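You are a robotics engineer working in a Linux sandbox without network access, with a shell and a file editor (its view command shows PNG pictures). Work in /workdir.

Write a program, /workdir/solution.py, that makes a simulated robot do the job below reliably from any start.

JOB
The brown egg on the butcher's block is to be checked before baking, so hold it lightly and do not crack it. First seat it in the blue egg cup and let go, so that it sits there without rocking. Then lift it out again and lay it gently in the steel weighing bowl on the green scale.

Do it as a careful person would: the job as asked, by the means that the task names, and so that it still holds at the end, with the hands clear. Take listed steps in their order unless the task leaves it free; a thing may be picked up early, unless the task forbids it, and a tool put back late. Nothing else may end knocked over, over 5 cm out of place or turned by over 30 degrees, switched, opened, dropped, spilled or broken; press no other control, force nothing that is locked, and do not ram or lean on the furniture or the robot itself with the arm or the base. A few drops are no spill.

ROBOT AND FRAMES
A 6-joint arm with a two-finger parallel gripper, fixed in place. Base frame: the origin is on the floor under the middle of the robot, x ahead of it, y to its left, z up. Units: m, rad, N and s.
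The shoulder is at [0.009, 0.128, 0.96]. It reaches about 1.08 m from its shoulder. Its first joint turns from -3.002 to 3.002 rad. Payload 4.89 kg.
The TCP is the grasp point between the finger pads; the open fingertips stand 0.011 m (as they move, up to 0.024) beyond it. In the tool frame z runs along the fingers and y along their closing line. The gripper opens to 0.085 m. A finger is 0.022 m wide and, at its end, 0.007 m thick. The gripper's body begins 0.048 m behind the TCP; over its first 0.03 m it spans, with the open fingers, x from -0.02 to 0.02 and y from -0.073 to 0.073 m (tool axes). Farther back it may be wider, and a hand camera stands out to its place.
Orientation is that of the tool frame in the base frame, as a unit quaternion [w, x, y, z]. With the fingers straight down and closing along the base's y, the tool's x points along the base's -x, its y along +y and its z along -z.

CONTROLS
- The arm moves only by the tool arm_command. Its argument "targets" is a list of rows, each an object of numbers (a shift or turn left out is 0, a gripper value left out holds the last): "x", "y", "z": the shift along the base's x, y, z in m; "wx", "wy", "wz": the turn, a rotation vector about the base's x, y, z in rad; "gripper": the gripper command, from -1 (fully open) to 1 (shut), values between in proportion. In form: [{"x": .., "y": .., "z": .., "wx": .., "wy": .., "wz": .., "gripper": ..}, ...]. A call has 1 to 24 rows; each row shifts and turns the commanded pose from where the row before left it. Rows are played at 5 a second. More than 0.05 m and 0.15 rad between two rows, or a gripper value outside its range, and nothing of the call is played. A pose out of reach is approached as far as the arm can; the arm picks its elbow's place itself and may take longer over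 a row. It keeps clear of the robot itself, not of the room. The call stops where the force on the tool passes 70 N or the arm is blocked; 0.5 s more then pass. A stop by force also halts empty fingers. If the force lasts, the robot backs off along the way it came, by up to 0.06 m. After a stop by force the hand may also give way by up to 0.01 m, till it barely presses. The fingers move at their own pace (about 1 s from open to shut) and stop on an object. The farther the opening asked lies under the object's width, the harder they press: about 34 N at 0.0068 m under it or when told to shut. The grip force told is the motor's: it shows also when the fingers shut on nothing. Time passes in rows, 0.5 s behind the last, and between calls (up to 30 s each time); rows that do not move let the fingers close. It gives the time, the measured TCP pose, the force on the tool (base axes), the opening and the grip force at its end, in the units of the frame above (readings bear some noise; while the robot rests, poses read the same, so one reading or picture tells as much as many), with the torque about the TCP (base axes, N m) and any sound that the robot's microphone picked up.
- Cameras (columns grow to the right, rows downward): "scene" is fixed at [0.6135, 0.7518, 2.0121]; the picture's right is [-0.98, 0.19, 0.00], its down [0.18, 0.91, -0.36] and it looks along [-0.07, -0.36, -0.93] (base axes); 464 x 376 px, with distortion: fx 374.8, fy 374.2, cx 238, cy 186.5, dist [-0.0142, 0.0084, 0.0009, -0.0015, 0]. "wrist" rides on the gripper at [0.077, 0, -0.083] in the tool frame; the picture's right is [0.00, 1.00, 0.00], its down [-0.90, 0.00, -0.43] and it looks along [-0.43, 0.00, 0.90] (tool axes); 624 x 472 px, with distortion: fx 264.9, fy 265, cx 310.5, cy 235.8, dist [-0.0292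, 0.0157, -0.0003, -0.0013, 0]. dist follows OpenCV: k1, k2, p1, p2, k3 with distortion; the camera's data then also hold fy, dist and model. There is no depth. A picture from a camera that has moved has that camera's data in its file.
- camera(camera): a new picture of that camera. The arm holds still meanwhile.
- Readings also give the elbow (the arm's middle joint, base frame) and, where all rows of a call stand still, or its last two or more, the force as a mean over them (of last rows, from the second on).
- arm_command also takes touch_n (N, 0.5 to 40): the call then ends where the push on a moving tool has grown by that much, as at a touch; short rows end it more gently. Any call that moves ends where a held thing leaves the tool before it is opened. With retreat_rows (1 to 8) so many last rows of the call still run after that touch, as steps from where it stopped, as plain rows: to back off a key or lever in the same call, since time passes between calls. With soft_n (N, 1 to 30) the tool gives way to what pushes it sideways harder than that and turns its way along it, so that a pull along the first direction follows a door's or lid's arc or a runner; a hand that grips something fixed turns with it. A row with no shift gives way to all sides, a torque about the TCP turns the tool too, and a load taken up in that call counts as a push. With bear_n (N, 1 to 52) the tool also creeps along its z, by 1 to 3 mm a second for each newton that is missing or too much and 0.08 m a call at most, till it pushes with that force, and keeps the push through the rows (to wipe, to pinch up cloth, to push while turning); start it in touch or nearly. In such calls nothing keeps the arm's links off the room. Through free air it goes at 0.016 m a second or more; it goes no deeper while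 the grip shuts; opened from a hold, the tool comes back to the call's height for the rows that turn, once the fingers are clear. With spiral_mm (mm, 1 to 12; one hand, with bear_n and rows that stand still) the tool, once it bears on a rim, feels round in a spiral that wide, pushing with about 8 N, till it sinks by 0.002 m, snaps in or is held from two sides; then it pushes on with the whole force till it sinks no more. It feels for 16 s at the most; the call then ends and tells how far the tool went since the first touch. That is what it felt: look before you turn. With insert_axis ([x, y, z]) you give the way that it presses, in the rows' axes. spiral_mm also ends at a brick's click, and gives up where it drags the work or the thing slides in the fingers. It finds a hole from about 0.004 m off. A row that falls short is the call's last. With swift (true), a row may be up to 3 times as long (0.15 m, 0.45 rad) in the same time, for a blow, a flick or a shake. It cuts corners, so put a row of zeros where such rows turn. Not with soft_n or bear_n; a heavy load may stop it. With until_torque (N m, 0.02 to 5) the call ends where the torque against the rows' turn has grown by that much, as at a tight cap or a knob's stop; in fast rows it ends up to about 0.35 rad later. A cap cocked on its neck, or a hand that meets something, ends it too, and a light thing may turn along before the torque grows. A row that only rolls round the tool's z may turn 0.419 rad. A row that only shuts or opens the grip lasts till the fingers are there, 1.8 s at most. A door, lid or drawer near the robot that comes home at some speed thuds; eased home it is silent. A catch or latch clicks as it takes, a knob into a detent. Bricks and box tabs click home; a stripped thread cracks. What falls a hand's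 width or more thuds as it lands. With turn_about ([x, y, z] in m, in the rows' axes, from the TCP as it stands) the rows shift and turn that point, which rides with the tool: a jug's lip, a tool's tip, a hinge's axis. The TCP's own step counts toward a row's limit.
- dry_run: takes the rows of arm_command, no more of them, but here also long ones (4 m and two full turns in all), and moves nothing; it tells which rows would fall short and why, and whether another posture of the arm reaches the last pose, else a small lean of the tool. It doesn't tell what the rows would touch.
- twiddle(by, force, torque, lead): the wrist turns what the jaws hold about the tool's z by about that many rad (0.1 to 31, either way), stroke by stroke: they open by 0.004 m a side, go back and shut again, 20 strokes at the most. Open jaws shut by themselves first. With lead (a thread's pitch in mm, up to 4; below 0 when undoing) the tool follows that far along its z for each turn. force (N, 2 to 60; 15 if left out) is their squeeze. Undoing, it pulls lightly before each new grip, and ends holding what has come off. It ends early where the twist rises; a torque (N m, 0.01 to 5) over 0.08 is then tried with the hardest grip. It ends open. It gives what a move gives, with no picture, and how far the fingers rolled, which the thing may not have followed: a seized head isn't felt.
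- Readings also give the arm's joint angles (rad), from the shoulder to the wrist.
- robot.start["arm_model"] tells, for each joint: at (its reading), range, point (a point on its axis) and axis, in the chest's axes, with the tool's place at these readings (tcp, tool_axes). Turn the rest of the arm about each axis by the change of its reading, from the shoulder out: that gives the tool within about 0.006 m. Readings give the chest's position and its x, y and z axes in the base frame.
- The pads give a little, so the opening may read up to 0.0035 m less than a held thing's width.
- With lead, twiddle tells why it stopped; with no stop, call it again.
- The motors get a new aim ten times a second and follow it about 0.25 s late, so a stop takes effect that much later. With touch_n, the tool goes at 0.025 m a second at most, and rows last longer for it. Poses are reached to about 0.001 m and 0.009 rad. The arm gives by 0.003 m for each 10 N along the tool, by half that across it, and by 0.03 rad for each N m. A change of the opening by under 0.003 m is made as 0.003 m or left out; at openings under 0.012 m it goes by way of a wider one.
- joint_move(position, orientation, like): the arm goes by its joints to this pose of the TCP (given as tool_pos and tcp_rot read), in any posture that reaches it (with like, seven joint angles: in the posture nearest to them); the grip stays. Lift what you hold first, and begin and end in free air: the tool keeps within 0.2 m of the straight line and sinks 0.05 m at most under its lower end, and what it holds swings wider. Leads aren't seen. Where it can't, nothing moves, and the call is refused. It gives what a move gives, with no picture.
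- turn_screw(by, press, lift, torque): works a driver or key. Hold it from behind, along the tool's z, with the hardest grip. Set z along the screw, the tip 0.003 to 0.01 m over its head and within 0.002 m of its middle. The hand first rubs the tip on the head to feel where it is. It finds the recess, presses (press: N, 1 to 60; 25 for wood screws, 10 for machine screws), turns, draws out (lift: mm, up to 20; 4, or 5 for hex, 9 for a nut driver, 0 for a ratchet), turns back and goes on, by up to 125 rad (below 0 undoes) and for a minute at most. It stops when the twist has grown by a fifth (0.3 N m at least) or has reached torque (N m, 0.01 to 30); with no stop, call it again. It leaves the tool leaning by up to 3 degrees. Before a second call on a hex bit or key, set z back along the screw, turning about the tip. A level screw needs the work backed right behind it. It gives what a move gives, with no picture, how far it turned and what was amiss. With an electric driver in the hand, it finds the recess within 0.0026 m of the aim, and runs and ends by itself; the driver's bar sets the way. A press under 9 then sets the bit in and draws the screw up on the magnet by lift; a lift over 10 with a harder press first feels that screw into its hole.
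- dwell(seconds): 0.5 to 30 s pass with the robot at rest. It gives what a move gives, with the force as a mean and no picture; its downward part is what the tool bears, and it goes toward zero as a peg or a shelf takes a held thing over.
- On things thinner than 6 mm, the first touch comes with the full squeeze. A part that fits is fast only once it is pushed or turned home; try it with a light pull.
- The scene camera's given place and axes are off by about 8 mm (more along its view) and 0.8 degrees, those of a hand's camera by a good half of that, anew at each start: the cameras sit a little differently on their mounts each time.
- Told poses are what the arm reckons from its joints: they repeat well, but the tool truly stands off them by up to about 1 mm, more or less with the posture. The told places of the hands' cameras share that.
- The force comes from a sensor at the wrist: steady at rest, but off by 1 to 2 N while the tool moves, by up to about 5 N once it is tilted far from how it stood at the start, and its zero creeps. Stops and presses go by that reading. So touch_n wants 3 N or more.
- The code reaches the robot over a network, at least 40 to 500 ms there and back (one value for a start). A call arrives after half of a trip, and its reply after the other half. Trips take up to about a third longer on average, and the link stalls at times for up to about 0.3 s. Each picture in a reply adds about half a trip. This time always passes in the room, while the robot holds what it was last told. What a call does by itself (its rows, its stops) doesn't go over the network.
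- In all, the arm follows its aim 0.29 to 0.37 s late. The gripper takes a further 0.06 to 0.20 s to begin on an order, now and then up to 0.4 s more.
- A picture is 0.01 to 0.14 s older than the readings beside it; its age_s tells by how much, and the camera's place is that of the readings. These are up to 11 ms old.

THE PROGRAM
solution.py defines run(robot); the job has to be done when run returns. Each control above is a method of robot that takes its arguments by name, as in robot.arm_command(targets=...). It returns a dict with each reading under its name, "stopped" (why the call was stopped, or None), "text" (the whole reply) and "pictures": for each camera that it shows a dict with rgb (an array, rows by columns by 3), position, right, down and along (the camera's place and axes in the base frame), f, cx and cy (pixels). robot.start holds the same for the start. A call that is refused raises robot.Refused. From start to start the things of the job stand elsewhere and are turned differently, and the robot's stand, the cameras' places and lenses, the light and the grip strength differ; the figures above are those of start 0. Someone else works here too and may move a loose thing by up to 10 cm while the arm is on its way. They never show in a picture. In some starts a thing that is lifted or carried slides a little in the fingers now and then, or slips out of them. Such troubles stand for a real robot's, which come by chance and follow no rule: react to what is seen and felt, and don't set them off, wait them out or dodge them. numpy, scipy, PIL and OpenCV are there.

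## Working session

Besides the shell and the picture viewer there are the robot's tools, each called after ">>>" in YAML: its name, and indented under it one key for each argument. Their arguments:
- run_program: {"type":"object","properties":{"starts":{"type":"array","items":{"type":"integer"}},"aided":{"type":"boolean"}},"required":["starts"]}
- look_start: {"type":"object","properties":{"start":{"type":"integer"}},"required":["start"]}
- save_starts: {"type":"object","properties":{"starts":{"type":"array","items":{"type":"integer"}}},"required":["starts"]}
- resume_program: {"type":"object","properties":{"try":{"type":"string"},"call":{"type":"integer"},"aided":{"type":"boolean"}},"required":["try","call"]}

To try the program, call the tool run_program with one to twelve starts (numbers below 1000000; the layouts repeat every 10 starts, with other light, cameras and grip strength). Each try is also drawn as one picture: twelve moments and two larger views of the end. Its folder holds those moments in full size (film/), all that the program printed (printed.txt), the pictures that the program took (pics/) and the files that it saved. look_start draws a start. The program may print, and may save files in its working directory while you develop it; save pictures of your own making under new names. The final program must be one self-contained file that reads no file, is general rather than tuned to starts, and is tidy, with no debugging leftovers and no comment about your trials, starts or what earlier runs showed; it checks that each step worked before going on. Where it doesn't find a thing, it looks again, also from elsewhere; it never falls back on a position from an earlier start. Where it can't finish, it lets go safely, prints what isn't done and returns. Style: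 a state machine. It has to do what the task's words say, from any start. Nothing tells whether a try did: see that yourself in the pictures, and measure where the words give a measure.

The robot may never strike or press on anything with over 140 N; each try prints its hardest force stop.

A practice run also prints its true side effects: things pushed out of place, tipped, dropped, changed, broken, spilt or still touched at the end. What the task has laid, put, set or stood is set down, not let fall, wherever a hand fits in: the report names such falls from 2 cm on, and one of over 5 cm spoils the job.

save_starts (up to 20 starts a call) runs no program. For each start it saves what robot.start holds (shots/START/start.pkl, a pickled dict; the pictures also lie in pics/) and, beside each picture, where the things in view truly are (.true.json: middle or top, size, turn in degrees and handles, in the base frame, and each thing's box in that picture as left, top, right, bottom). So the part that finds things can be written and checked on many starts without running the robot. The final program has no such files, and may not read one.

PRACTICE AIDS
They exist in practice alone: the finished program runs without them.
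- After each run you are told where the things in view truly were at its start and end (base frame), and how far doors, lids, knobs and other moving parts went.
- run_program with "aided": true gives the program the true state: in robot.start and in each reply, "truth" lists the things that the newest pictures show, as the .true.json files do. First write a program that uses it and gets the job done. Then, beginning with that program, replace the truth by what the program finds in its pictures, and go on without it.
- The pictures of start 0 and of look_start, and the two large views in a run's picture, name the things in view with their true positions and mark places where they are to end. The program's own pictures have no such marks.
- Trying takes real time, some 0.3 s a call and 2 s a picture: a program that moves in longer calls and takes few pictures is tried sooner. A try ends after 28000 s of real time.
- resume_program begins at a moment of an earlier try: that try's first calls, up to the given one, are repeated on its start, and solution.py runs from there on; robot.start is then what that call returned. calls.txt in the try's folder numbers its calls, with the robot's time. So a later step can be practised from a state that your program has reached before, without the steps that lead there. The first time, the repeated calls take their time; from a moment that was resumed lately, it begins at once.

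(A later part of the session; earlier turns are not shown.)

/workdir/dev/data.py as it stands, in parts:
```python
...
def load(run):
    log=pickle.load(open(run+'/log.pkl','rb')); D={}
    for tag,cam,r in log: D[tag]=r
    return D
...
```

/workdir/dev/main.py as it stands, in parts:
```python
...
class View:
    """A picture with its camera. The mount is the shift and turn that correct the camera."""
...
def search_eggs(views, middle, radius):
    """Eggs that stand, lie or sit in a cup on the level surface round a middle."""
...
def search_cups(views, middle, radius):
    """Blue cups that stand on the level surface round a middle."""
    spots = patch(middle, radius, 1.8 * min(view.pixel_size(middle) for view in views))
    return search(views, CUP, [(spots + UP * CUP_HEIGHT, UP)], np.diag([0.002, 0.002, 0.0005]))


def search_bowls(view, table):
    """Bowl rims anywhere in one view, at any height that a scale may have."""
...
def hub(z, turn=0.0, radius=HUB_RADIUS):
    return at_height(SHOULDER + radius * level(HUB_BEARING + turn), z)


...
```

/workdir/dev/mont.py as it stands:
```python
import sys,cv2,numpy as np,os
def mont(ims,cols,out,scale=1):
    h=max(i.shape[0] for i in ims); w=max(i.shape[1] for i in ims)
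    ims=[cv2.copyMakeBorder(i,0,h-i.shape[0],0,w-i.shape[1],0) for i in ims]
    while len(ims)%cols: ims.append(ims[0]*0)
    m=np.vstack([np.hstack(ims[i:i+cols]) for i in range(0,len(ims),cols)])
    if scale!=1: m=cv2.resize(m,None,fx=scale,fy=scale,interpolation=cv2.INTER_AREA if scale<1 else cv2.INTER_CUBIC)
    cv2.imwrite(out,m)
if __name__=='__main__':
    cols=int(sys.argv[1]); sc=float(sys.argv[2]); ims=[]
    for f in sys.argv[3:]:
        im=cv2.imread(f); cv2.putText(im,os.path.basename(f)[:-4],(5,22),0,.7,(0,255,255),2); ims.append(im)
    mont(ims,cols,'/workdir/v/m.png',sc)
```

>>> run_program:
  starts: [50,51,52,53,54,55,56,57,58,59]
  aided: true

```text
start 50: the program ran to its end; ended at 173 s after 101 calls; force stops 0; side effects: none; picture: runs/011_start50/film.png
truly, at the start (base frame, m): egg middle [0.939, 0.489, 0.948], turned -144.0 degrees; egg cup middle [0.655, 0.414, 0.944], turned 136.0 degrees; scale bowl top [0.425, 0.715, 1.14], turned 98.0 degrees
truly, at the end (base frame, m): egg middle [0.762, 0.218, 0.94], turned 82.0 degrees; egg cup middle [0.655, 0.414, 0.944], turned 136.0 degrees; scale bowl top [0.425, 0.715, 1.14], turned 98.0 degrees
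truly, parts that move: scale needle turns from -80 (shut) to 420 (open) degrees: 0 at the start, 0 to 0 on the way, 0 at the end; group lock lever turns from 0 (shut) to 80 (open) degrees: 0.3 at the start, 0.3 to 0.3 on the way, 0.3 at the end; espresso mode dial turns from 0 (shut) to 120 (open) degrees: 0 at the start, 0 to 0 on the way, 0 at the end; steam valve turns from 0 (shut) to 120 (open) degrees: 0 at the start, 0 to 0 on the way, 0 at the end; espresso machine drip tray slides from 0 (shut) to 90 (open) mm: 0 at the start, 0 to 0 on the way, 0 at the end

start 51: the program did not end by itself; ended at 24 s after 14 calls; force stops 0; side effects: none; picture: runs/011_start51/film.png
truly, at the start (base frame, m): egg middle [0.602, 0.223, 0.948], turned -107.0 degrees; egg cup middle [0.648, 0.34, 0.944], turned 153.0 degrees; scale bowl top [0.375, 0.715, 1.14], turned 98.0 degrees
truly, at the end (base frame, m): egg middle [0.602, 0.223, 0.948], turned -107.0 degrees; egg cup middle [0.648, 0.34, 0.944], turned 153.0 degrees; scale bowl top [0.375, 0.715, 1.14], turned 98.0 degrees; steel weighing bowl middle [0.375, 0.715, 1.172], turned 98.0 degrees; clear food box lid middle [0.4, 0.485, 0.968], turned 78.0 degrees; green kitchen scale middle [0.374, 0.715, 1.011], turned 98.0 degrees; dark green cloth middle [0.37, 0.439, 0.961], its own corners [[0.433, 0.322, 0.923], [0.476, 0.534, 0.975], [0.328, 0.564, 0.943], [0.27, 0.354, 0.926]], 84% lying open; flapjack middle [0.384, 0.546, 0.937], turned 81.0 degrees; clear food box middle [0.4, 0.485, 0.944], turned 78.0 degrees; group lock lever middle [0.608, 0.77, 1.2], turned to 0.3 degrees (shut 0.0, open 80.0); flapjack middle [0.439, 0.534, 0.937], turned 78.0 degrees; processor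 lid middle [0.385, 0.935, 1.234], turned 70.0 degrees
truly, parts that move: group lock lever turns from 0 (shut) to 80 (open) degrees: 0.3 at the start, 0.3 to 0.3 on the way, 0.3 at the end

start 52: the program ran to its end; ended at 165 s after 81 calls; force stops 0; side effects: none; picture: runs/011_start52/film.png
truly, at the start (base frame, m): egg middle [0.692, 0.492, 0.948], turned -84.0 degrees; egg cup middle [0.574, 0.183, 0.944], turned 39.0 degrees; scale bowl top [0.425, 0.615, 1.14], turned 98.0 degrees; dark green cloth middle [0.42, 0.338, 0.961], its own corners [[0.483, 0.222, 0.923], [0.527, 0.434, 0.975], [0.378, 0.463, 0.943], [0.32, 0.254, 0.926]], 84% lying open; steel weighing bowl middle [0.425, 0.615, 1.172], turned 98.0 degrees; clear food box lid middle [0.45, 0.385, 0.968], turned 78.0 degrees; scale cradle middle [0.425, 0.615, 1.136], slid to 0.0 (shut -0.003, open 0.018); clear food box middle [0.45, 0.385, 0.944], turned 78.0 degrees
truly, at the end (base frame, m): egg middle [0.438, 0.598, 1.16], turned 123.0 degrees; egg cup middle [0.573, 0.182, 0.944], turned 38.0 degrees; scale bowl top [0.425, 0.615, 1.14], turned 98.0 degrees; egg cup middle [0.81, 0.17, 0.944], turned 90.0 degrees; clear food box lid middle [0.45, 0.385, 0.968], turned 78.0 degrees; dark green cloth middle [0.42, 0.338, 0.961], its own corners [[0.483, 0.222, 0.923], [0.527, 0.434, 0.975], [0.378, 0.463, 0.943], [0.32, 0.254, 0.926]], 84% lying open; flapjack middle [0.477, 0.379, 0.937], turned 81.0 degrees
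truly, parts that move: scale cradle slides from -3 (shut) to 18 (open) mm: 0 at the start, 0 to 0 on the way, 0 at the end; group lock lever turns from 0 (shut) to 80 (open) degrees: 0.3 at the start, 0.3 to 0.3 on the way, 0.3 at the end; espresso mode dial turns from 0 (shut) to 120 (open) degrees: 0 at the start, 0 to 0 on the way, 0 at the end; scale needle turns from -80 (shut) to 420 (open) degrees: 0 at the start, 0 to 0 on the way, 0 at the end; processor whisk turns from 0 (shut) to 360 (open) degrees: 0 at the start, 0 to 0 on the way, 0 at the end; espresso machine drip tray slides from 0 (shut) to 90 (open) mm: 0 at the start, 0 to 0 on the way, 0 at the end; steam valve turns from 0 (shut) to 120 (open) degrees: 0 at the start, 0 to 0 on the way, 0 at the end

start 53: the program ran to its end; ended at 161 s after 79 calls; force stops 0; side effects: none; picture: runs/011_start53/film.png
truly, at the start (base frame, m): egg middle [0.759, 0.323, 0.948], turned -155.0 degrees; egg cup middle [0.684, 0.419, 0.944], turned 78.0 degrees; scale bowl top [0.475, 0.715, 1.14], turned 98.0 degrees; dark green cloth middle [0.47, 0.439, 0.961], its own corners [[0.533, 0.322, 0.923], [0.576, 0.534, 0.975], [0.428, 0.564, 0.943], [0.37, 0.354, 0.926]], 84% lying open; clear food box lid middle [0.5, 0.485, 0.968], turned 78.0 degrees
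truly, at the end (base frame, m): egg middle [0.462, 0.705, 1.16], turned -173.0 degrees; egg cup middle [0.684, 0.419, 0.944], turned 78.0 degrees; scale bowl top [0.475, 0.715, 1.14], turned 98.0 degrees; egg cup middle [0.9, 0.219, 0.944], turned 90.0 degrees; flapjack middle [0.516, 0.425, 0.937], turned 75.0 degrees
truly, parts that move: espresso mode dial turns from 0 (shut) to 120 (open) degrees: 0 at the start, 0 to 0 on the way, 0 at the end; group lock lever turns from 0 (shut) to 80 (open) degrees: 0.3 at the start, 0.3 to 0.3 on the way, 0.3 at the end; processor whisk turns from 0 (shut) to 360 (open) degrees: 0 at the start, 0 to 0 on the way, 0 at the end; food processor dial turns from 0 (shut) to 120 (open) degrees: 0 at the start, 0 to 0 on the way, 0 at the end

start 54: the program did not end by itself; ended at 25 s after 14 calls; force stops 0; side effects: none; picture: runs/011_start54/film.png
truly, at the start (base frame, m): egg middle [0.696, 0.301, 0.948], turned -15.0 degrees; egg cup middle [0.745, 0.421, 0.944], turned 82.0 degrees; scale bowl top [0.475, 0.665, 1.14], turned 98.0 degrees
truly, at the end (base frame, m): egg middle [0.696, 0.301, 0.948], turned -15.0 degrees; egg cup middle [0.745, 0.421, 0.944], turned 82.0 degrees; scale bowl top [0.475, 0.665, 1.14], turned 98.0 degrees; steel weighing bowl middle [0.475, 0.665, 1.172], turned 98.0 degrees; green kitchen scale middle [0.474, 0.665, 1.011], turned 98.0 degrees; clear food box lid middle [0.5, 0.435, 0.968], turned 78.0 degrees; dark green cloth middle [0.47, 0.389, 0.961], its own corners [[0.533, 0.272, 0.923], [0.576, 0.484, 0.975], [0.428, 0.514, 0.943], [0.37, 0.304, 0.926]], 84% lying open; flapjack middle [0.484, 0.496, 0.937], turned 81.0 degrees; clear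 food box middle [0.5, 0.435, 0.944], turned 78.0 degrees; flapjack middle [0.539, 0.484, 0.937], turned 78.0 degrees; group lock lever middle [0.708, 0.72, 1.2], turned to 0.3 degrees (shut 0.0, open 80.0); processor lid middle [0.485, 0.885, 1.234], turned 70.0 degrees
truly, parts that move: scale cradle slides from -3 (shut) to 18 (open) mm: 0 at the start, 0 to 0 on the way, 0 at the end; group lock lever turns from 0 (shut) to 80 (open) degrees: 0.3 at the start, 0.3 to 0.3 on the way, 0.3 at the end

start 55: the program ran to its end; ended at 191 s after 89 calls; force stops 0; side effects: none; picture: runs/011_start55/film.png
truly, at the start (base frame, m): egg middle [0.88, 0.326, 0.948], turned 124.0 degrees; egg cup middle [0.971, 0.086, 0.944], turned 76.0 degrees; scale bowl top [0.475, 0.665, 1.14], turned 98.0 degrees; dark green cloth middle [0.47, 0.389, 0.961], its own corners [[0.533, 0.272, 0.923], [0.576, 0.484, 0.975], [0.428, 0.514, 0.943], [0.37, 0.304, 0.926]], 84% lying open
truly, at the end (base frame, m): egg middle [0.478, 0.642, 1.159], turned 142.0 degrees; egg cup middle [0.97, 0.087, 0.944], turned 76.0 degrees; scale bowl top [0.475, 0.665, 1.14], turned 98.0 degrees; flapjack middle [0.516, 0.375, 0.937], turned 75.0 degrees; dark green cloth middle [0.47, 0.389, 0.961], its own corners [[0.533, 0.272, 0.923], [0.576, 0.484, 0.975], [0.428, 0.514, 0.943], [0.37, 0.304, 0.926]], 84% lying open; clear food box lid middle [0.5, 0.435, 0.968], turned 78.0 degrees
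truly, parts that move: group lock lever turns from 0 (shut) to 80 (open) degrees: 0.3 at the start, 0.3 to 0.3 on the way, 0.3 at the end; espresso mode dial turns from 0 (shut) to 120 (open) degrees: 0 at the start, 0 to 0 on the way, 0 at the end; espresso machine drip tray slides from 0 (shut) to 90 (open) mm: 0 at the start, 0 to 0 on the way, 0 at the end; processor whisk turns from 0 (shut) to 360 (open) degrees: 0 at the start, 0 to 0 on the way, 0 at the end; food processor dial turns from 0 (shut) to 120 (open) degrees: 0 at the start, 0 to 0 on the way, 0 at the end

start 56: the program ran to its end; ended at 402 s after 200 calls; force stops 0; side effects: none; picture: runs/011_start56/film.png
truly, at the start (base frame, m): egg middle [0.741, 0.29, 0.948], turned -38.0 degrees; egg cup middle [0.549, 0.013, 0.944], turned 62.0 degrees; scale bowl top [0.475, 0.665, 1.14], turned 98.0 degrees; steel weighing bowl middle [0.475, 0.665, 1.172], turned 98.0 degrees; scale cradle middle [0.475, 0.665, 1.136], slid to 0.0 (shut -0.003, open 0.018); dark green cloth middle [0.47, 0.388, 0.961], its own corners [[0.533, 0.272, 0.923], [0.577, 0.484, 0.975], [0.428, 0.513, 0.943], [0.37, 0.304, 0.926]], 84% lying open; clear food box lid middle [0.5, 0.435, 0.968], turned 78.0 degrees
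truly, at the end (base frame, m): egg middle [0.741, 0.29, 0.948], turned -38.0 degrees; egg cup middle [0.549, 0.013, 0.944], turned 62.0 degrees; scale bowl top [0.475, 0.665, 1.14], turned 98.0 degrees; dark green cloth middle [0.47, 0.388, 0.961], its own corners [[0.533, 0.272, 0.923], [0.577, 0.484, 0.975], [0.428, 0.513, 0.943], [0.37, 0.304, 0.926]], 84% lying open; clear food box lid middle [0.5, 0.435, 0.968], turned 78.0 degrees; egg cup middle [0.9, 0.095, 0.944], turned 90.0 degrees
truly, parts that move: scale cradle slides from -3 (shut) to 18 (open) mm: 0 at the start, 0 to 0 on the way, 0 at the end; group lock lever turns from 0 (shut) to 80 (open) degrees: 0.3 at the start, 0.3 to 0.3 on the way, 0.3 at the end; scale needle turns from -80 (shut) to 420 (open) degrees: 0 at the start, 0 to 0 on the way, 0 at the end

start 57: the program did not end by itself; ended at 25 s after 15 calls; force stops 0; side effects: none; picture: runs/011_start57/film.png
truly, at the start (base frame, m): egg middle [0.646, 0.295, 0.948], turned 112.0 degrees; egg cup middle [0.931, 0.205, 0.944], turned -126.0 degrees; scale bowl top [0.475, 0.665, 1.14], turned 98.0 degrees; dark green cloth middle [0.47, 0.388, 0.961], its own corners [[0.533, 0.272, 0.923], [0.577, 0.484, 0.975], [0.428, 0.513, 0.943], [0.37, 0.304, 0.926]], 84% lying open; clear food box lid middle [0.5, 0.435, 0.968], turned 78.0 degrees
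truly, at the end (base frame, m): egg middle [0.646, 0.295, 0.948], turned 112.0 degrees; egg cup middle [0.931, 0.205, 0.944], turned -126.0 degrees; scale bowl top [0.475, 0.665, 1.14], turned 98.0 degrees; steel weighing bowl middle [0.475, 0.665, 1.172], turned 98.0 degrees; green kitchen scale middle [0.474, 0.665, 1.011], turned 98.0 degrees; clear food box lid middle [0.5, 0.435, 0.968], turned 78.0 degrees; dark green cloth middle [0.47, 0.388, 0.961], its own corners [[0.533, 0.272, 0.923], [0.577, 0.484, 0.975], [0.428, 0.513, 0.943], [0.37, 0.304, 0.926]], 84% lying open; flapjack middle [0.484, 0.496, 0.937], turned 81.0 degrees; clear food box middle [0.5, 0.435, 0.944], turned 78.0 degrees; flapjack middle [0.539, 0.484, 0.937], turned 78.0 degrees; group lock lever middle [0.708, 0.719, 1.2], turned to 0.3 degrees (shut 0.0, open 80.0); processor lid middle [0.485, 0.885, 1.234], turned 70.0 degrees
truly, parts that move: group lock lever turns from 0 (shut) to 80 (open) degrees: 0.3 at the start, 0.3 to 0.3 on the way, 0.3 at the end

start 58: the program did not end by itself; ended at 27 s after 14 calls; force stops 0; side effects: none; picture: runs/011_start58/film.png
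truly, at the start (base frame, m): egg middle [0.861, 0.406, 0.948], turned 80.0 degrees; egg cup middle [0.622, 0.302, 0.944], turned 149.0 degrees; scale bowl top [0.425, 0.665, 1.14], turned 98.0 degrees; steel weighing bowl middle [0.425, 0.665, 1.172], turned 98.0 degrees; dark green cloth middle [0.42, 0.389, 0.961], its own corners [[0.483, 0.272, 0.923], [0.526, 0.484, 0.975], [0.378, 0.514, 0.943], [0.32, 0.304, 0.926]], 84% lying open; scale cradle middle [0.425, 0.665, 1.136], slid to 0.0 (shut -0.003, open 0.018)
truly, at the end (base frame, m): egg middle [0.861, 0.406, 0.948], turned 80.0 degrees; egg cup middle [0.622, 0.302, 0.944], turned 149.0 degrees; scale bowl top [0.425, 0.665, 1.14], turned 98.0 degrees; steel weighing bowl middle [0.425, 0.665, 1.172], turned 98.0 degrees; green kitchen scale middle [0.424, 0.665, 1.011], turned 98.0 degrees; clear food box lid middle [0.45, 0.435, 0.968], turned 78.0 degrees; dark green cloth middle [0.42, 0.389, 0.961], its own corners [[0.483, 0.272, 0.923], [0.526, 0.484, 0.975], [0.378, 0.514, 0.943], [0.32, 0.304, 0.926]], 84% lying open; group lock lever middle [0.658, 0.72, 1.2], turned to 0.3 degrees (shut 0.0, open 80.0); flapjack middle [0.434, 0.496, 0.937], turned 81.0 degrees; processor lid middle [0.435, 0.885, 1.234], turned 70.0 degrees; clear food box middle [0.45, 0.435, 0.944], turned 78.0 degrees; flapjack middle [0.489, 0.484, 0.937], turned 78.0 degrees; processor bowl middle [0.428, 0.867, 1.114], turned 70.0 degrees
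truly, parts that move: scale cradle slides from -3 (shut) to 18 (open) mm: 0 at the start, 0 to 0 on the way, 0 at the end; scale needle turns from -80 (shut) to 420 (open) degrees: 0 at the start, 0 to 0 on the way, 0 at the end; group lock lever turns from 0 (shut) to 80 (open) degrees: 0.3 at the start, 0.3 to 0.3 on the way, 0.3 at the end

start 59: the program did not end by itself; ended at 28 s after 15 calls; force stops 0; side effects: none; picture: runs/011_start59/film.png
truly, at the start (base frame, m): egg middle [0.783, 0.471, 0.948], turned -25.0 degrees; egg cup middle [0.713, 0.094, 0.944], turned 31.0 degrees; scale bowl top [0.425, 0.665, 1.14], turned 98.0 degrees; dark green cloth middle [0.42, 0.388, 0.961], its own corners [[0.483, 0.272, 0.923], [0.527, 0.484, 0.975], [0.378, 0.513, 0.943], [0.32, 0.304, 0.926]], 84% lying open; steel weighing bowl middle [0.425, 0.665, 1.172], turned 98.0 degrees; scale cradle middle [0.425, 0.665, 1.136], slid to 0.0 (shut -0.003, open 0.018); clear food box lid middle [0.45, 0.435, 0.968], turned 78.0 degrees
truly, at the end (base frame, m): egg middle [0.783, 0.471, 0.948], turned -25.0 degrees; egg cup middle [0.713, 0.094, 0.944], turned 31.0 degrees; scale bowl top [0.425, 0.665, 1.14], turned 98.0 degrees; steel weighing bowl middle [0.425, 0.665, 1.172], turned 98.0 degrees; green kitchen scale middle [0.424, 0.665, 1.011], turned 98.0 degrees; clear food box lid middle [0.45, 0.435, 0.968], turned 78.0 degrees; dark green cloth middle [0.42, 0.388, 0.961], its own corners [[0.483, 0.272, 0.923], [0.527, 0.484, 0.975], [0.378, 0.513, 0.943], [0.32, 0.304, 0.926]], 84% lying open; group lock lever middle [0.658, 0.719, 1.2], turned to 0.3 degrees (shut 0.0, open 80.0); flapjack middle [0.434, 0.496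, 0.937], turned 81.0 degrees; processor lid middle [0.435, 0.885, 1.234], turned 70.0 degrees; clear food box middle [0.45, 0.435, 0.944], turned 78.0 degrees; flapjack middle [0.489, 0.484, 0.937], turned 78.0 degrees; processor bowl middle [0.428, 0.867, 1.114], turned 70.0 degrees
truly, parts that move: scale cradle slides from -3 (shut) to 18 (open) mm: 0 at the start, 0 to 0 on the way, 0 at the end; scale needle turns from -80 (shut) to 420 (open) degrees: 0 at the start, 0 to 0 on the way, 0 at the end; group lock lever turns from 0 (shut) to 80 (open) degrees: 0.3 at the start, 0.3 to 0.3 on the way, 0.3 at the end
```

```bash
cd /workdir && for s in 51 57; do tail -3 runs/011_start$s/out.txt | cut -c1-160; cat runs/011_start$s/printed.txt | tail; tail -2 runs/011_start$s/calls.txt; ls runs/011_start$s; done; grep -v '^   ' runs/011_start50/out.txt | cut -c1-190 | head -40
```

```text
   12 arm 3   t 19.9 [0.6257, 0.2534, 1.3295] h39 t38 F [0.4, -1.1, 0.1] 0.0853 0.1 in [-265.   10.  277.] 0 
   13 arm 16   t 23.8 [0.2898, 0.532, 1.3295] h79 t45 F [0.4, -1.3, -0.7] 0.0853 0.0 in [-440.  367.  100.] 0 
   14 pic wrist
13 23.8 s arm_command
14 23.9 s camera
calls.txt
film
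film.png
out.txt
pics
printed.txt
solution.py
   13 arm 3   t 21.1 [0.6258, 0.2538, 1.3304] h39 t38 F [-0.9, 0.3, 1.4] 0.0853 0.1 in [-203.  -20.  327.] 0 
   14 arm 13   t 24.5 [0.3664, 0.4923, 1.3304] h70 t45 F [-0.6, -0.5, 1.1] 0.0853 0.0 in [-333.  333.  204.] 0 
   15 pic wrist
14 24.5 s arm_command
15 24.6 s camera
calls.txt
film
film.png
out.txt
pics
printed.txt
solution.py
== survey
 > survey table 0.9183 None None  held None true egg [0.939 0.489 0.948] 0
== find_bowl
 > find_bowl table 0.9183 None None bowl[[-0.5  1.3 -1.3] sc0.81 lean0] held None true egg [0.939 0.489 0.948] 0
== find_cup
 > find_cup table 0.9186 None cup[[-0.2  2.3 -1.5] sc0.88 lean0]  held None true egg [0.939 0.489 0.948] 0
== find_egg
 > find_egg table 0.9183 egg[[-0.1  1.7 -1. ] sc0.81 lean4] cup[[-0.2  2.3 -1.5] sc0.88 lean0]  held None true egg [0.939 0.489 0.948] 0
== pick_up
 > watch_egg table 0.9183 egg[[ 0.3  1.8 -0.9] sc0.86 lean0] cup[[-0.2  2.3 -1.5] sc0.88 lean0]  held None true egg [0.939 0.489 0.948] 0
 > watch_egg table 0.9183 egg[[ 0.3  1.8 -0.9] sc0.79 lean0] cup[[-0.2  2.3 -1.5] sc0.88 lean0]  held None true egg [0.939 0.489 0.948] 0
 > pick_up table 0.9183 egg[[  1.3   0.8 -71.9] sc0.79 lean0] cup[[-0.2  2.3 -1.5] sc0.88 lean0]  held [-3.3 -0.5 13.7] true egg [0.938 0.49  1.019] 1
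== sight_cup
 > measure_hold table 0.9183 egg[[ 0.7  2.  -1.5] sc0.84 lean1] cup[[-0.2  2.3 -1.5] sc0.88 lean0]  held [-3.2 -0.6 14.7] true egg [0.575 0.332 1.019] 1
 > sight_cup table 0.9183 egg[[ 0.7  2.  -1.5] sc0.84 lean1] cup[[-0.   2.5 -1.8] sc0.92 lean0]  held [-3.2 -0.6 14.7] true egg [0.575 0.332 1.019] 1
== seat
 > measure_hold table 0.9183 egg[[ 1.4  1.5 -1.6] sc0.00 lean1] cup[[-0.   2.5 -1.8] sc0.92 lean0]  held [-3.2 -0.6 14.7] true egg [0.654 0.415 1.008] 1
 > seat table 0.9183 egg[[ 1.4  1.5 -1.6] sc0.00 lean1] cup[[-0.   2.5 -1.8] sc0.92 lean0]  held [-3.2 -0.6 14.7] true egg [0.654 0.415 1.008] 1
seat: the cup is no longer under the egg
== recover
 > recover table 0.9183 egg[[  0.4   1.5 -15.6] sc0.00 lean1] cup[[-0.   2.5 -1.8] sc0.92 lean0]  held [-3.2 -0.6 14.7] true egg [0.655 0.415 1.022] 1
== sight_cup
 > measure_hold table 0.9183 egg[[ 0.7  1.3 -1.6] sc0.84 lean0] cup[[-0.   2.5 -1.8] sc0.92 lean0]  held [-3.3 -0.7 14.5] true egg [0.575 0.333 1.02 ] 1
 > sight_cup table 0.9183 egg[[ 0.7  1.3 -1.6] sc0.84 lean0] cup[[ 0.1  2.6 -1.9] sc0.90 lean0]  held [-3.3 -0.7 14.5] true egg [0.575 0.333 1.02 ] 1
== seat
 > measure_hold table 0.9183 egg[[ 0.3  1.4 -1.6] sc0.00 lean0] cup[[ 0.1  2.6 -1.9] sc0.90 lean0]  held [-3.3 -0.7 14.5] true egg [0.655 0.415 1.008] 1
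 > seat table 0.9183 egg[[ 0.3  1.4 -1.6] sc0.00 lean0] cup[[ 0.1  2.6 -1.9] sc0.90 lean0]  held [-3.3 -0.7 14.5] true egg [0.655 0.415 1.008] 1
seat: the cup is no longer under the egg
== recover
 > recover table 0.9183 egg[[  0.3   1.4 -15.6] sc0.00 lean0] cup[[ 0.1  2.6 -1.9] sc0.90 lean0]  held [-3.3 -0.7 14.5] true egg [0.655 0.415 1.022] 1
== sight_cup
 > measure_hold table 0.9183 egg[[ 0.9  1.7 -1.6] sc0.83 lean1] cup[[ 0.1  2.6 -1.9] sc0.90 lean0]  held [-3.2 -0.7 14. ] true egg [0.575 0.332 1.02 ] 1
 > sight_cup table 0.9183 egg[[ 0.9  1.7 -1.6] sc0.83 lean1] cup[[-0.1  2.3 -1.7] sc0.91 lean0]  held [-3.2 -0.7 14. ] true egg [0.575 0.332 1.02 ] 1
== seat
 > measure_hold table 0.9183 egg[[ 0.9  1.9 -1.5] sc0.00 lean0] cup[[-0.1  2.3 -1.7] sc0.91 lean0]  held [-3.2 -0.7 14. ] true egg [0.654 0.414 1.008] 1
 > seat table 0.9183 egg[[ 0.9  1.9 -1.5] sc0.00 lean0] cup[[-0.1  2.3 -1.7] sc0.91 lean0]  held [-3.2 -0.7 14. ] true egg [0.654 0.414 1.008] 1
seat: the cup is no longer under the egg
== recover
 > recover table 0.9183 egg[[ -0.1   1.9 -14.5] sc0.00 lean0] cup[[-0.1  2.3 -1.7] sc0.91 lean0]  held [-3.2 -0.7 14. ] true egg [0.655 0.414 1.021] 1
== sight_cup
```

```bash
cd /workdir && grep -v '^   ' runs/011_start56/out.txt | cut -c1-170 | head -24; free -m; ulimit -a | grep -i mem
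```

```text
== survey
 > survey table 0.9206 None None  held None true egg [0.741 0.29  0.948] 0
== find_bowl
 > find_bowl table 0.9206 None None bowl[[ 0.6 -0.7  0.6] sc0.84 lean0] held None true egg [0.741 0.29  0.948] 0
== find_cup
 > find_cup table 0.9206 None None  held None true egg [0.741 0.29  0.948] 0
find_cup: the blue cup is not to be seen
== recover
 > recover table 0.9206 None None  held None true egg [0.741 0.29  0.948] 0
== find_cup
 > find_cup table 0.9206 None None  held None true egg [0.741 0.29  0.948] 0
find_cup: the blue cup is not to be seen
== recover
 > recover table 0.9206 None None  held None true egg [0.741 0.29  0.948] 0
== find_cup
 > find_cup table 0.9206 None None  held None true egg [0.741 0.29  0.948] 0
find_cup: the blue cup is not to be seen
== recover
 > recover table 0.9206 None None  held None true egg [0.741 0.29  0.948] 0
== find_cup
 > find_cup table 0.9206 None None  held None true egg [0.741 0.29  0.948] 0
find_cup: the blue cup is not to be seen
== recover
 > recover table 0.9206 None None  held None true egg [0.741 0.29  0.948] 0
               total        used        free      shared  buff/cache   available
Mem:            3984         358        3381          13         465        3626
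Swap:              0           0           0
max locked memory           (kbytes, -l) 8192
max memory size             (kbytes, -m) unlimited
virtual memory              (kbytes, -v) unlimited
```

```bash
cd /workdir/dev && (dmesg 2>/dev/null | tail -3; cat /sys/fs/cgroup/memory.events 2>/dev/null); cat > t_mem.py <<'EOF'
import sys,pickle,time,tracemalloc; sys.path.insert(0,'.')
from main import *
L=pickle.load(open('../runs/011_start53/log2.pkl','rb'))
pics=[(i,e[1]['camera'],e[2]['pictures'][e[1]['camera']]) for i,e in enumerate(L) if e[0]=='camera']
def T(name,f):
    tracemalloc.start(); t=time.process_time(); r=f(); print(name,'%.1fs'%(time.process_time()-t),tracemalloc.get_traced_memory()[1]>>20,'MB',[(b.centre.round(3),round(b.score,2)) for b in r[:2]]); tracemalloc.stop()
V=[View(p[2]) for p in pics]
T('scene bowl',lambda:search_bowls(V[4],.92)); T('wrist bowl',lambda:search_bowls(V[5],.92))
T('cups',lambda:search_cups(V[:4],hub(.92,0,.7),.5)); T('eggs',lambda:search_eggs(V[:4],hub(.92,0,.7),.5))
T('cups close',lambda:search_cups(V[6:7],np.array([.684,.419,.92]),.14)); T('eggs close',lambda:search_eggs(V[7:8],np.array([.759,.323,.92]),.14))
import resource; print(resource.getrusage(0).ru_maxrss>>10)
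EOF
python3 t_mem.py; cd ..; grep -n "pic\|==" runs/011_start50/out.txt | sed -n 14,32p | cut -c1-40 | tr '\n' ' '; echo; grep -n "pic\|==" runs/011_start56/out.txt | head -30 | cut -c1-40 | tr '\n' ' '; ls runs/011_start50/pics runs/011_start56/pics | grep png | tr '\n' ' ' | cut -c1-900
```

```text
scene bowl 1.5s 330 MB [(array([0.472, 0.724, 1.207]), np.float64(0.79)), (array([0.021, 0.327, 1.18 ]), np.float64(0.39))]
wrist bowl 9.8s 2146 MB [(array([0.474, 0.718, 1.203]), np.float64(0.78)), (array([0.732, 0.845, 1.168]), np.float64(0.44))]
cups 0.6s 90 MB [(array([0.684, 0.417, 0.967]), np.float64(0.91))]
eggs 7.0s 117 MB [(array([0.76 , 0.324, 0.948]), np.float64(0.7)), (array([0.762, 0.326, 0.941]), np.float64(0.65))]
cups close 0.1s 24 MB [(array([0.684, 0.421, 0.967]), np.float64(0.91))]
eggs close 1.2s 30 MB [(array([0.759, 0.324, 0.948]), np.float64(0.82)), (array([0.754, 0.322, 0.941]), np.float64(0.57))]
2352
31:   22 pic wrist 36:   26 pic wrist 44: > pick_up table 0.9183 egg[[  1.3    45:== sight_cup 49:   36 pic wrist 52:== seat 56:   40 pic wrist 60:== recover 63:== sight_cup 65:   43 pic wrist 68:== seat 72:   47 pic wrist 76:== recover 79:== sight_cup 81:   50 pic wrist 84:== seat 88:   54 pic wrist 92:== recover 95:== sight_cup 
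1:== survey 3:   2 pic wrist 7:   6 pic wrist 9:   8 pic wrist 11:   10 pic wrist 13:== find_bowl 14:   11 pic scene 17:   14 pic wrist 20:== find_cup 22:   17 pic wrist 24:   19 pic wrist 26:   21 pic wrist 28:   23 pic wrist 33:   28 pic wrist 37:   32 pic wrist 39:   34 pic wrist 41:   36 pic wrist 44:== recover 48:== find_cup 50:   40 pic wrist 52:   42 pic wrist 54:   44 pic wrist 56:   46 pic wrist 61:   51 pic wrist 65:   55 pic wrist 67:   57 pic wrist 69:   59 pic wrist 72:== recover 76:== find_cup 78:   63 pic wrist 000_scene.png 000_wrist.png 003_wrist.png 008_wrist.png 011_wrist.png 013_wrist.png 014_scene.png 018_wrist.png 022_wrist.png 025_wrist.png 029_wrist.png 034_wrist.png 046_wrist.png 051_wrist.png 055_wrist.png 060_wrist.png 063_wrist.png 068_wrist.png 072_wrist.png 076_wrist.png 080_wrist.png 085_wrist.png 088_wrist.png 093_wrist.png 096_wrist.png 101_wrist.png 104_wrist.png 109_wrist.png 115_wrist.png 000_scene.png 000_wrist.png 002_wrist.png 008_wrist.png 010_wrist.png 013_wrist.png 014_scene.png 018_wrist.png 022_wrist.png 025_wrist.png 027_wrist.png 030_wrist.png 036_wrist.png 042_wrist.png 045_wrist.png 047_wrist.png 053_wrist.png 055_wrist.png 058_wrist.png 060_wrist.png 067_wrist.png 072_wrist.png 075_wrist.png 077_wrist.png 082_wrist.png 085_wrist.png 087_wrist.png 089_wrist.png 096_wrist.png 100_wrist.png 103_wrist.png 105_wrist.png 110_wrist.png 112_wrist.png 114_wrist.png 117_
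```

```bash
cd /workdir && A=runs/011_start50/pics; B=runs/011_start56/pics; python3 dev/mont.py 3 0.7 $A/046_wrist.png $A/051_wrist.png $A/022_wrist.png $B/002_wrist.png $B/008_wrist.png $B/010_wrist.png $B/013_wrist.png $B/022_wrist.png $B/030_wrist.png
```

```text
(no output)
```

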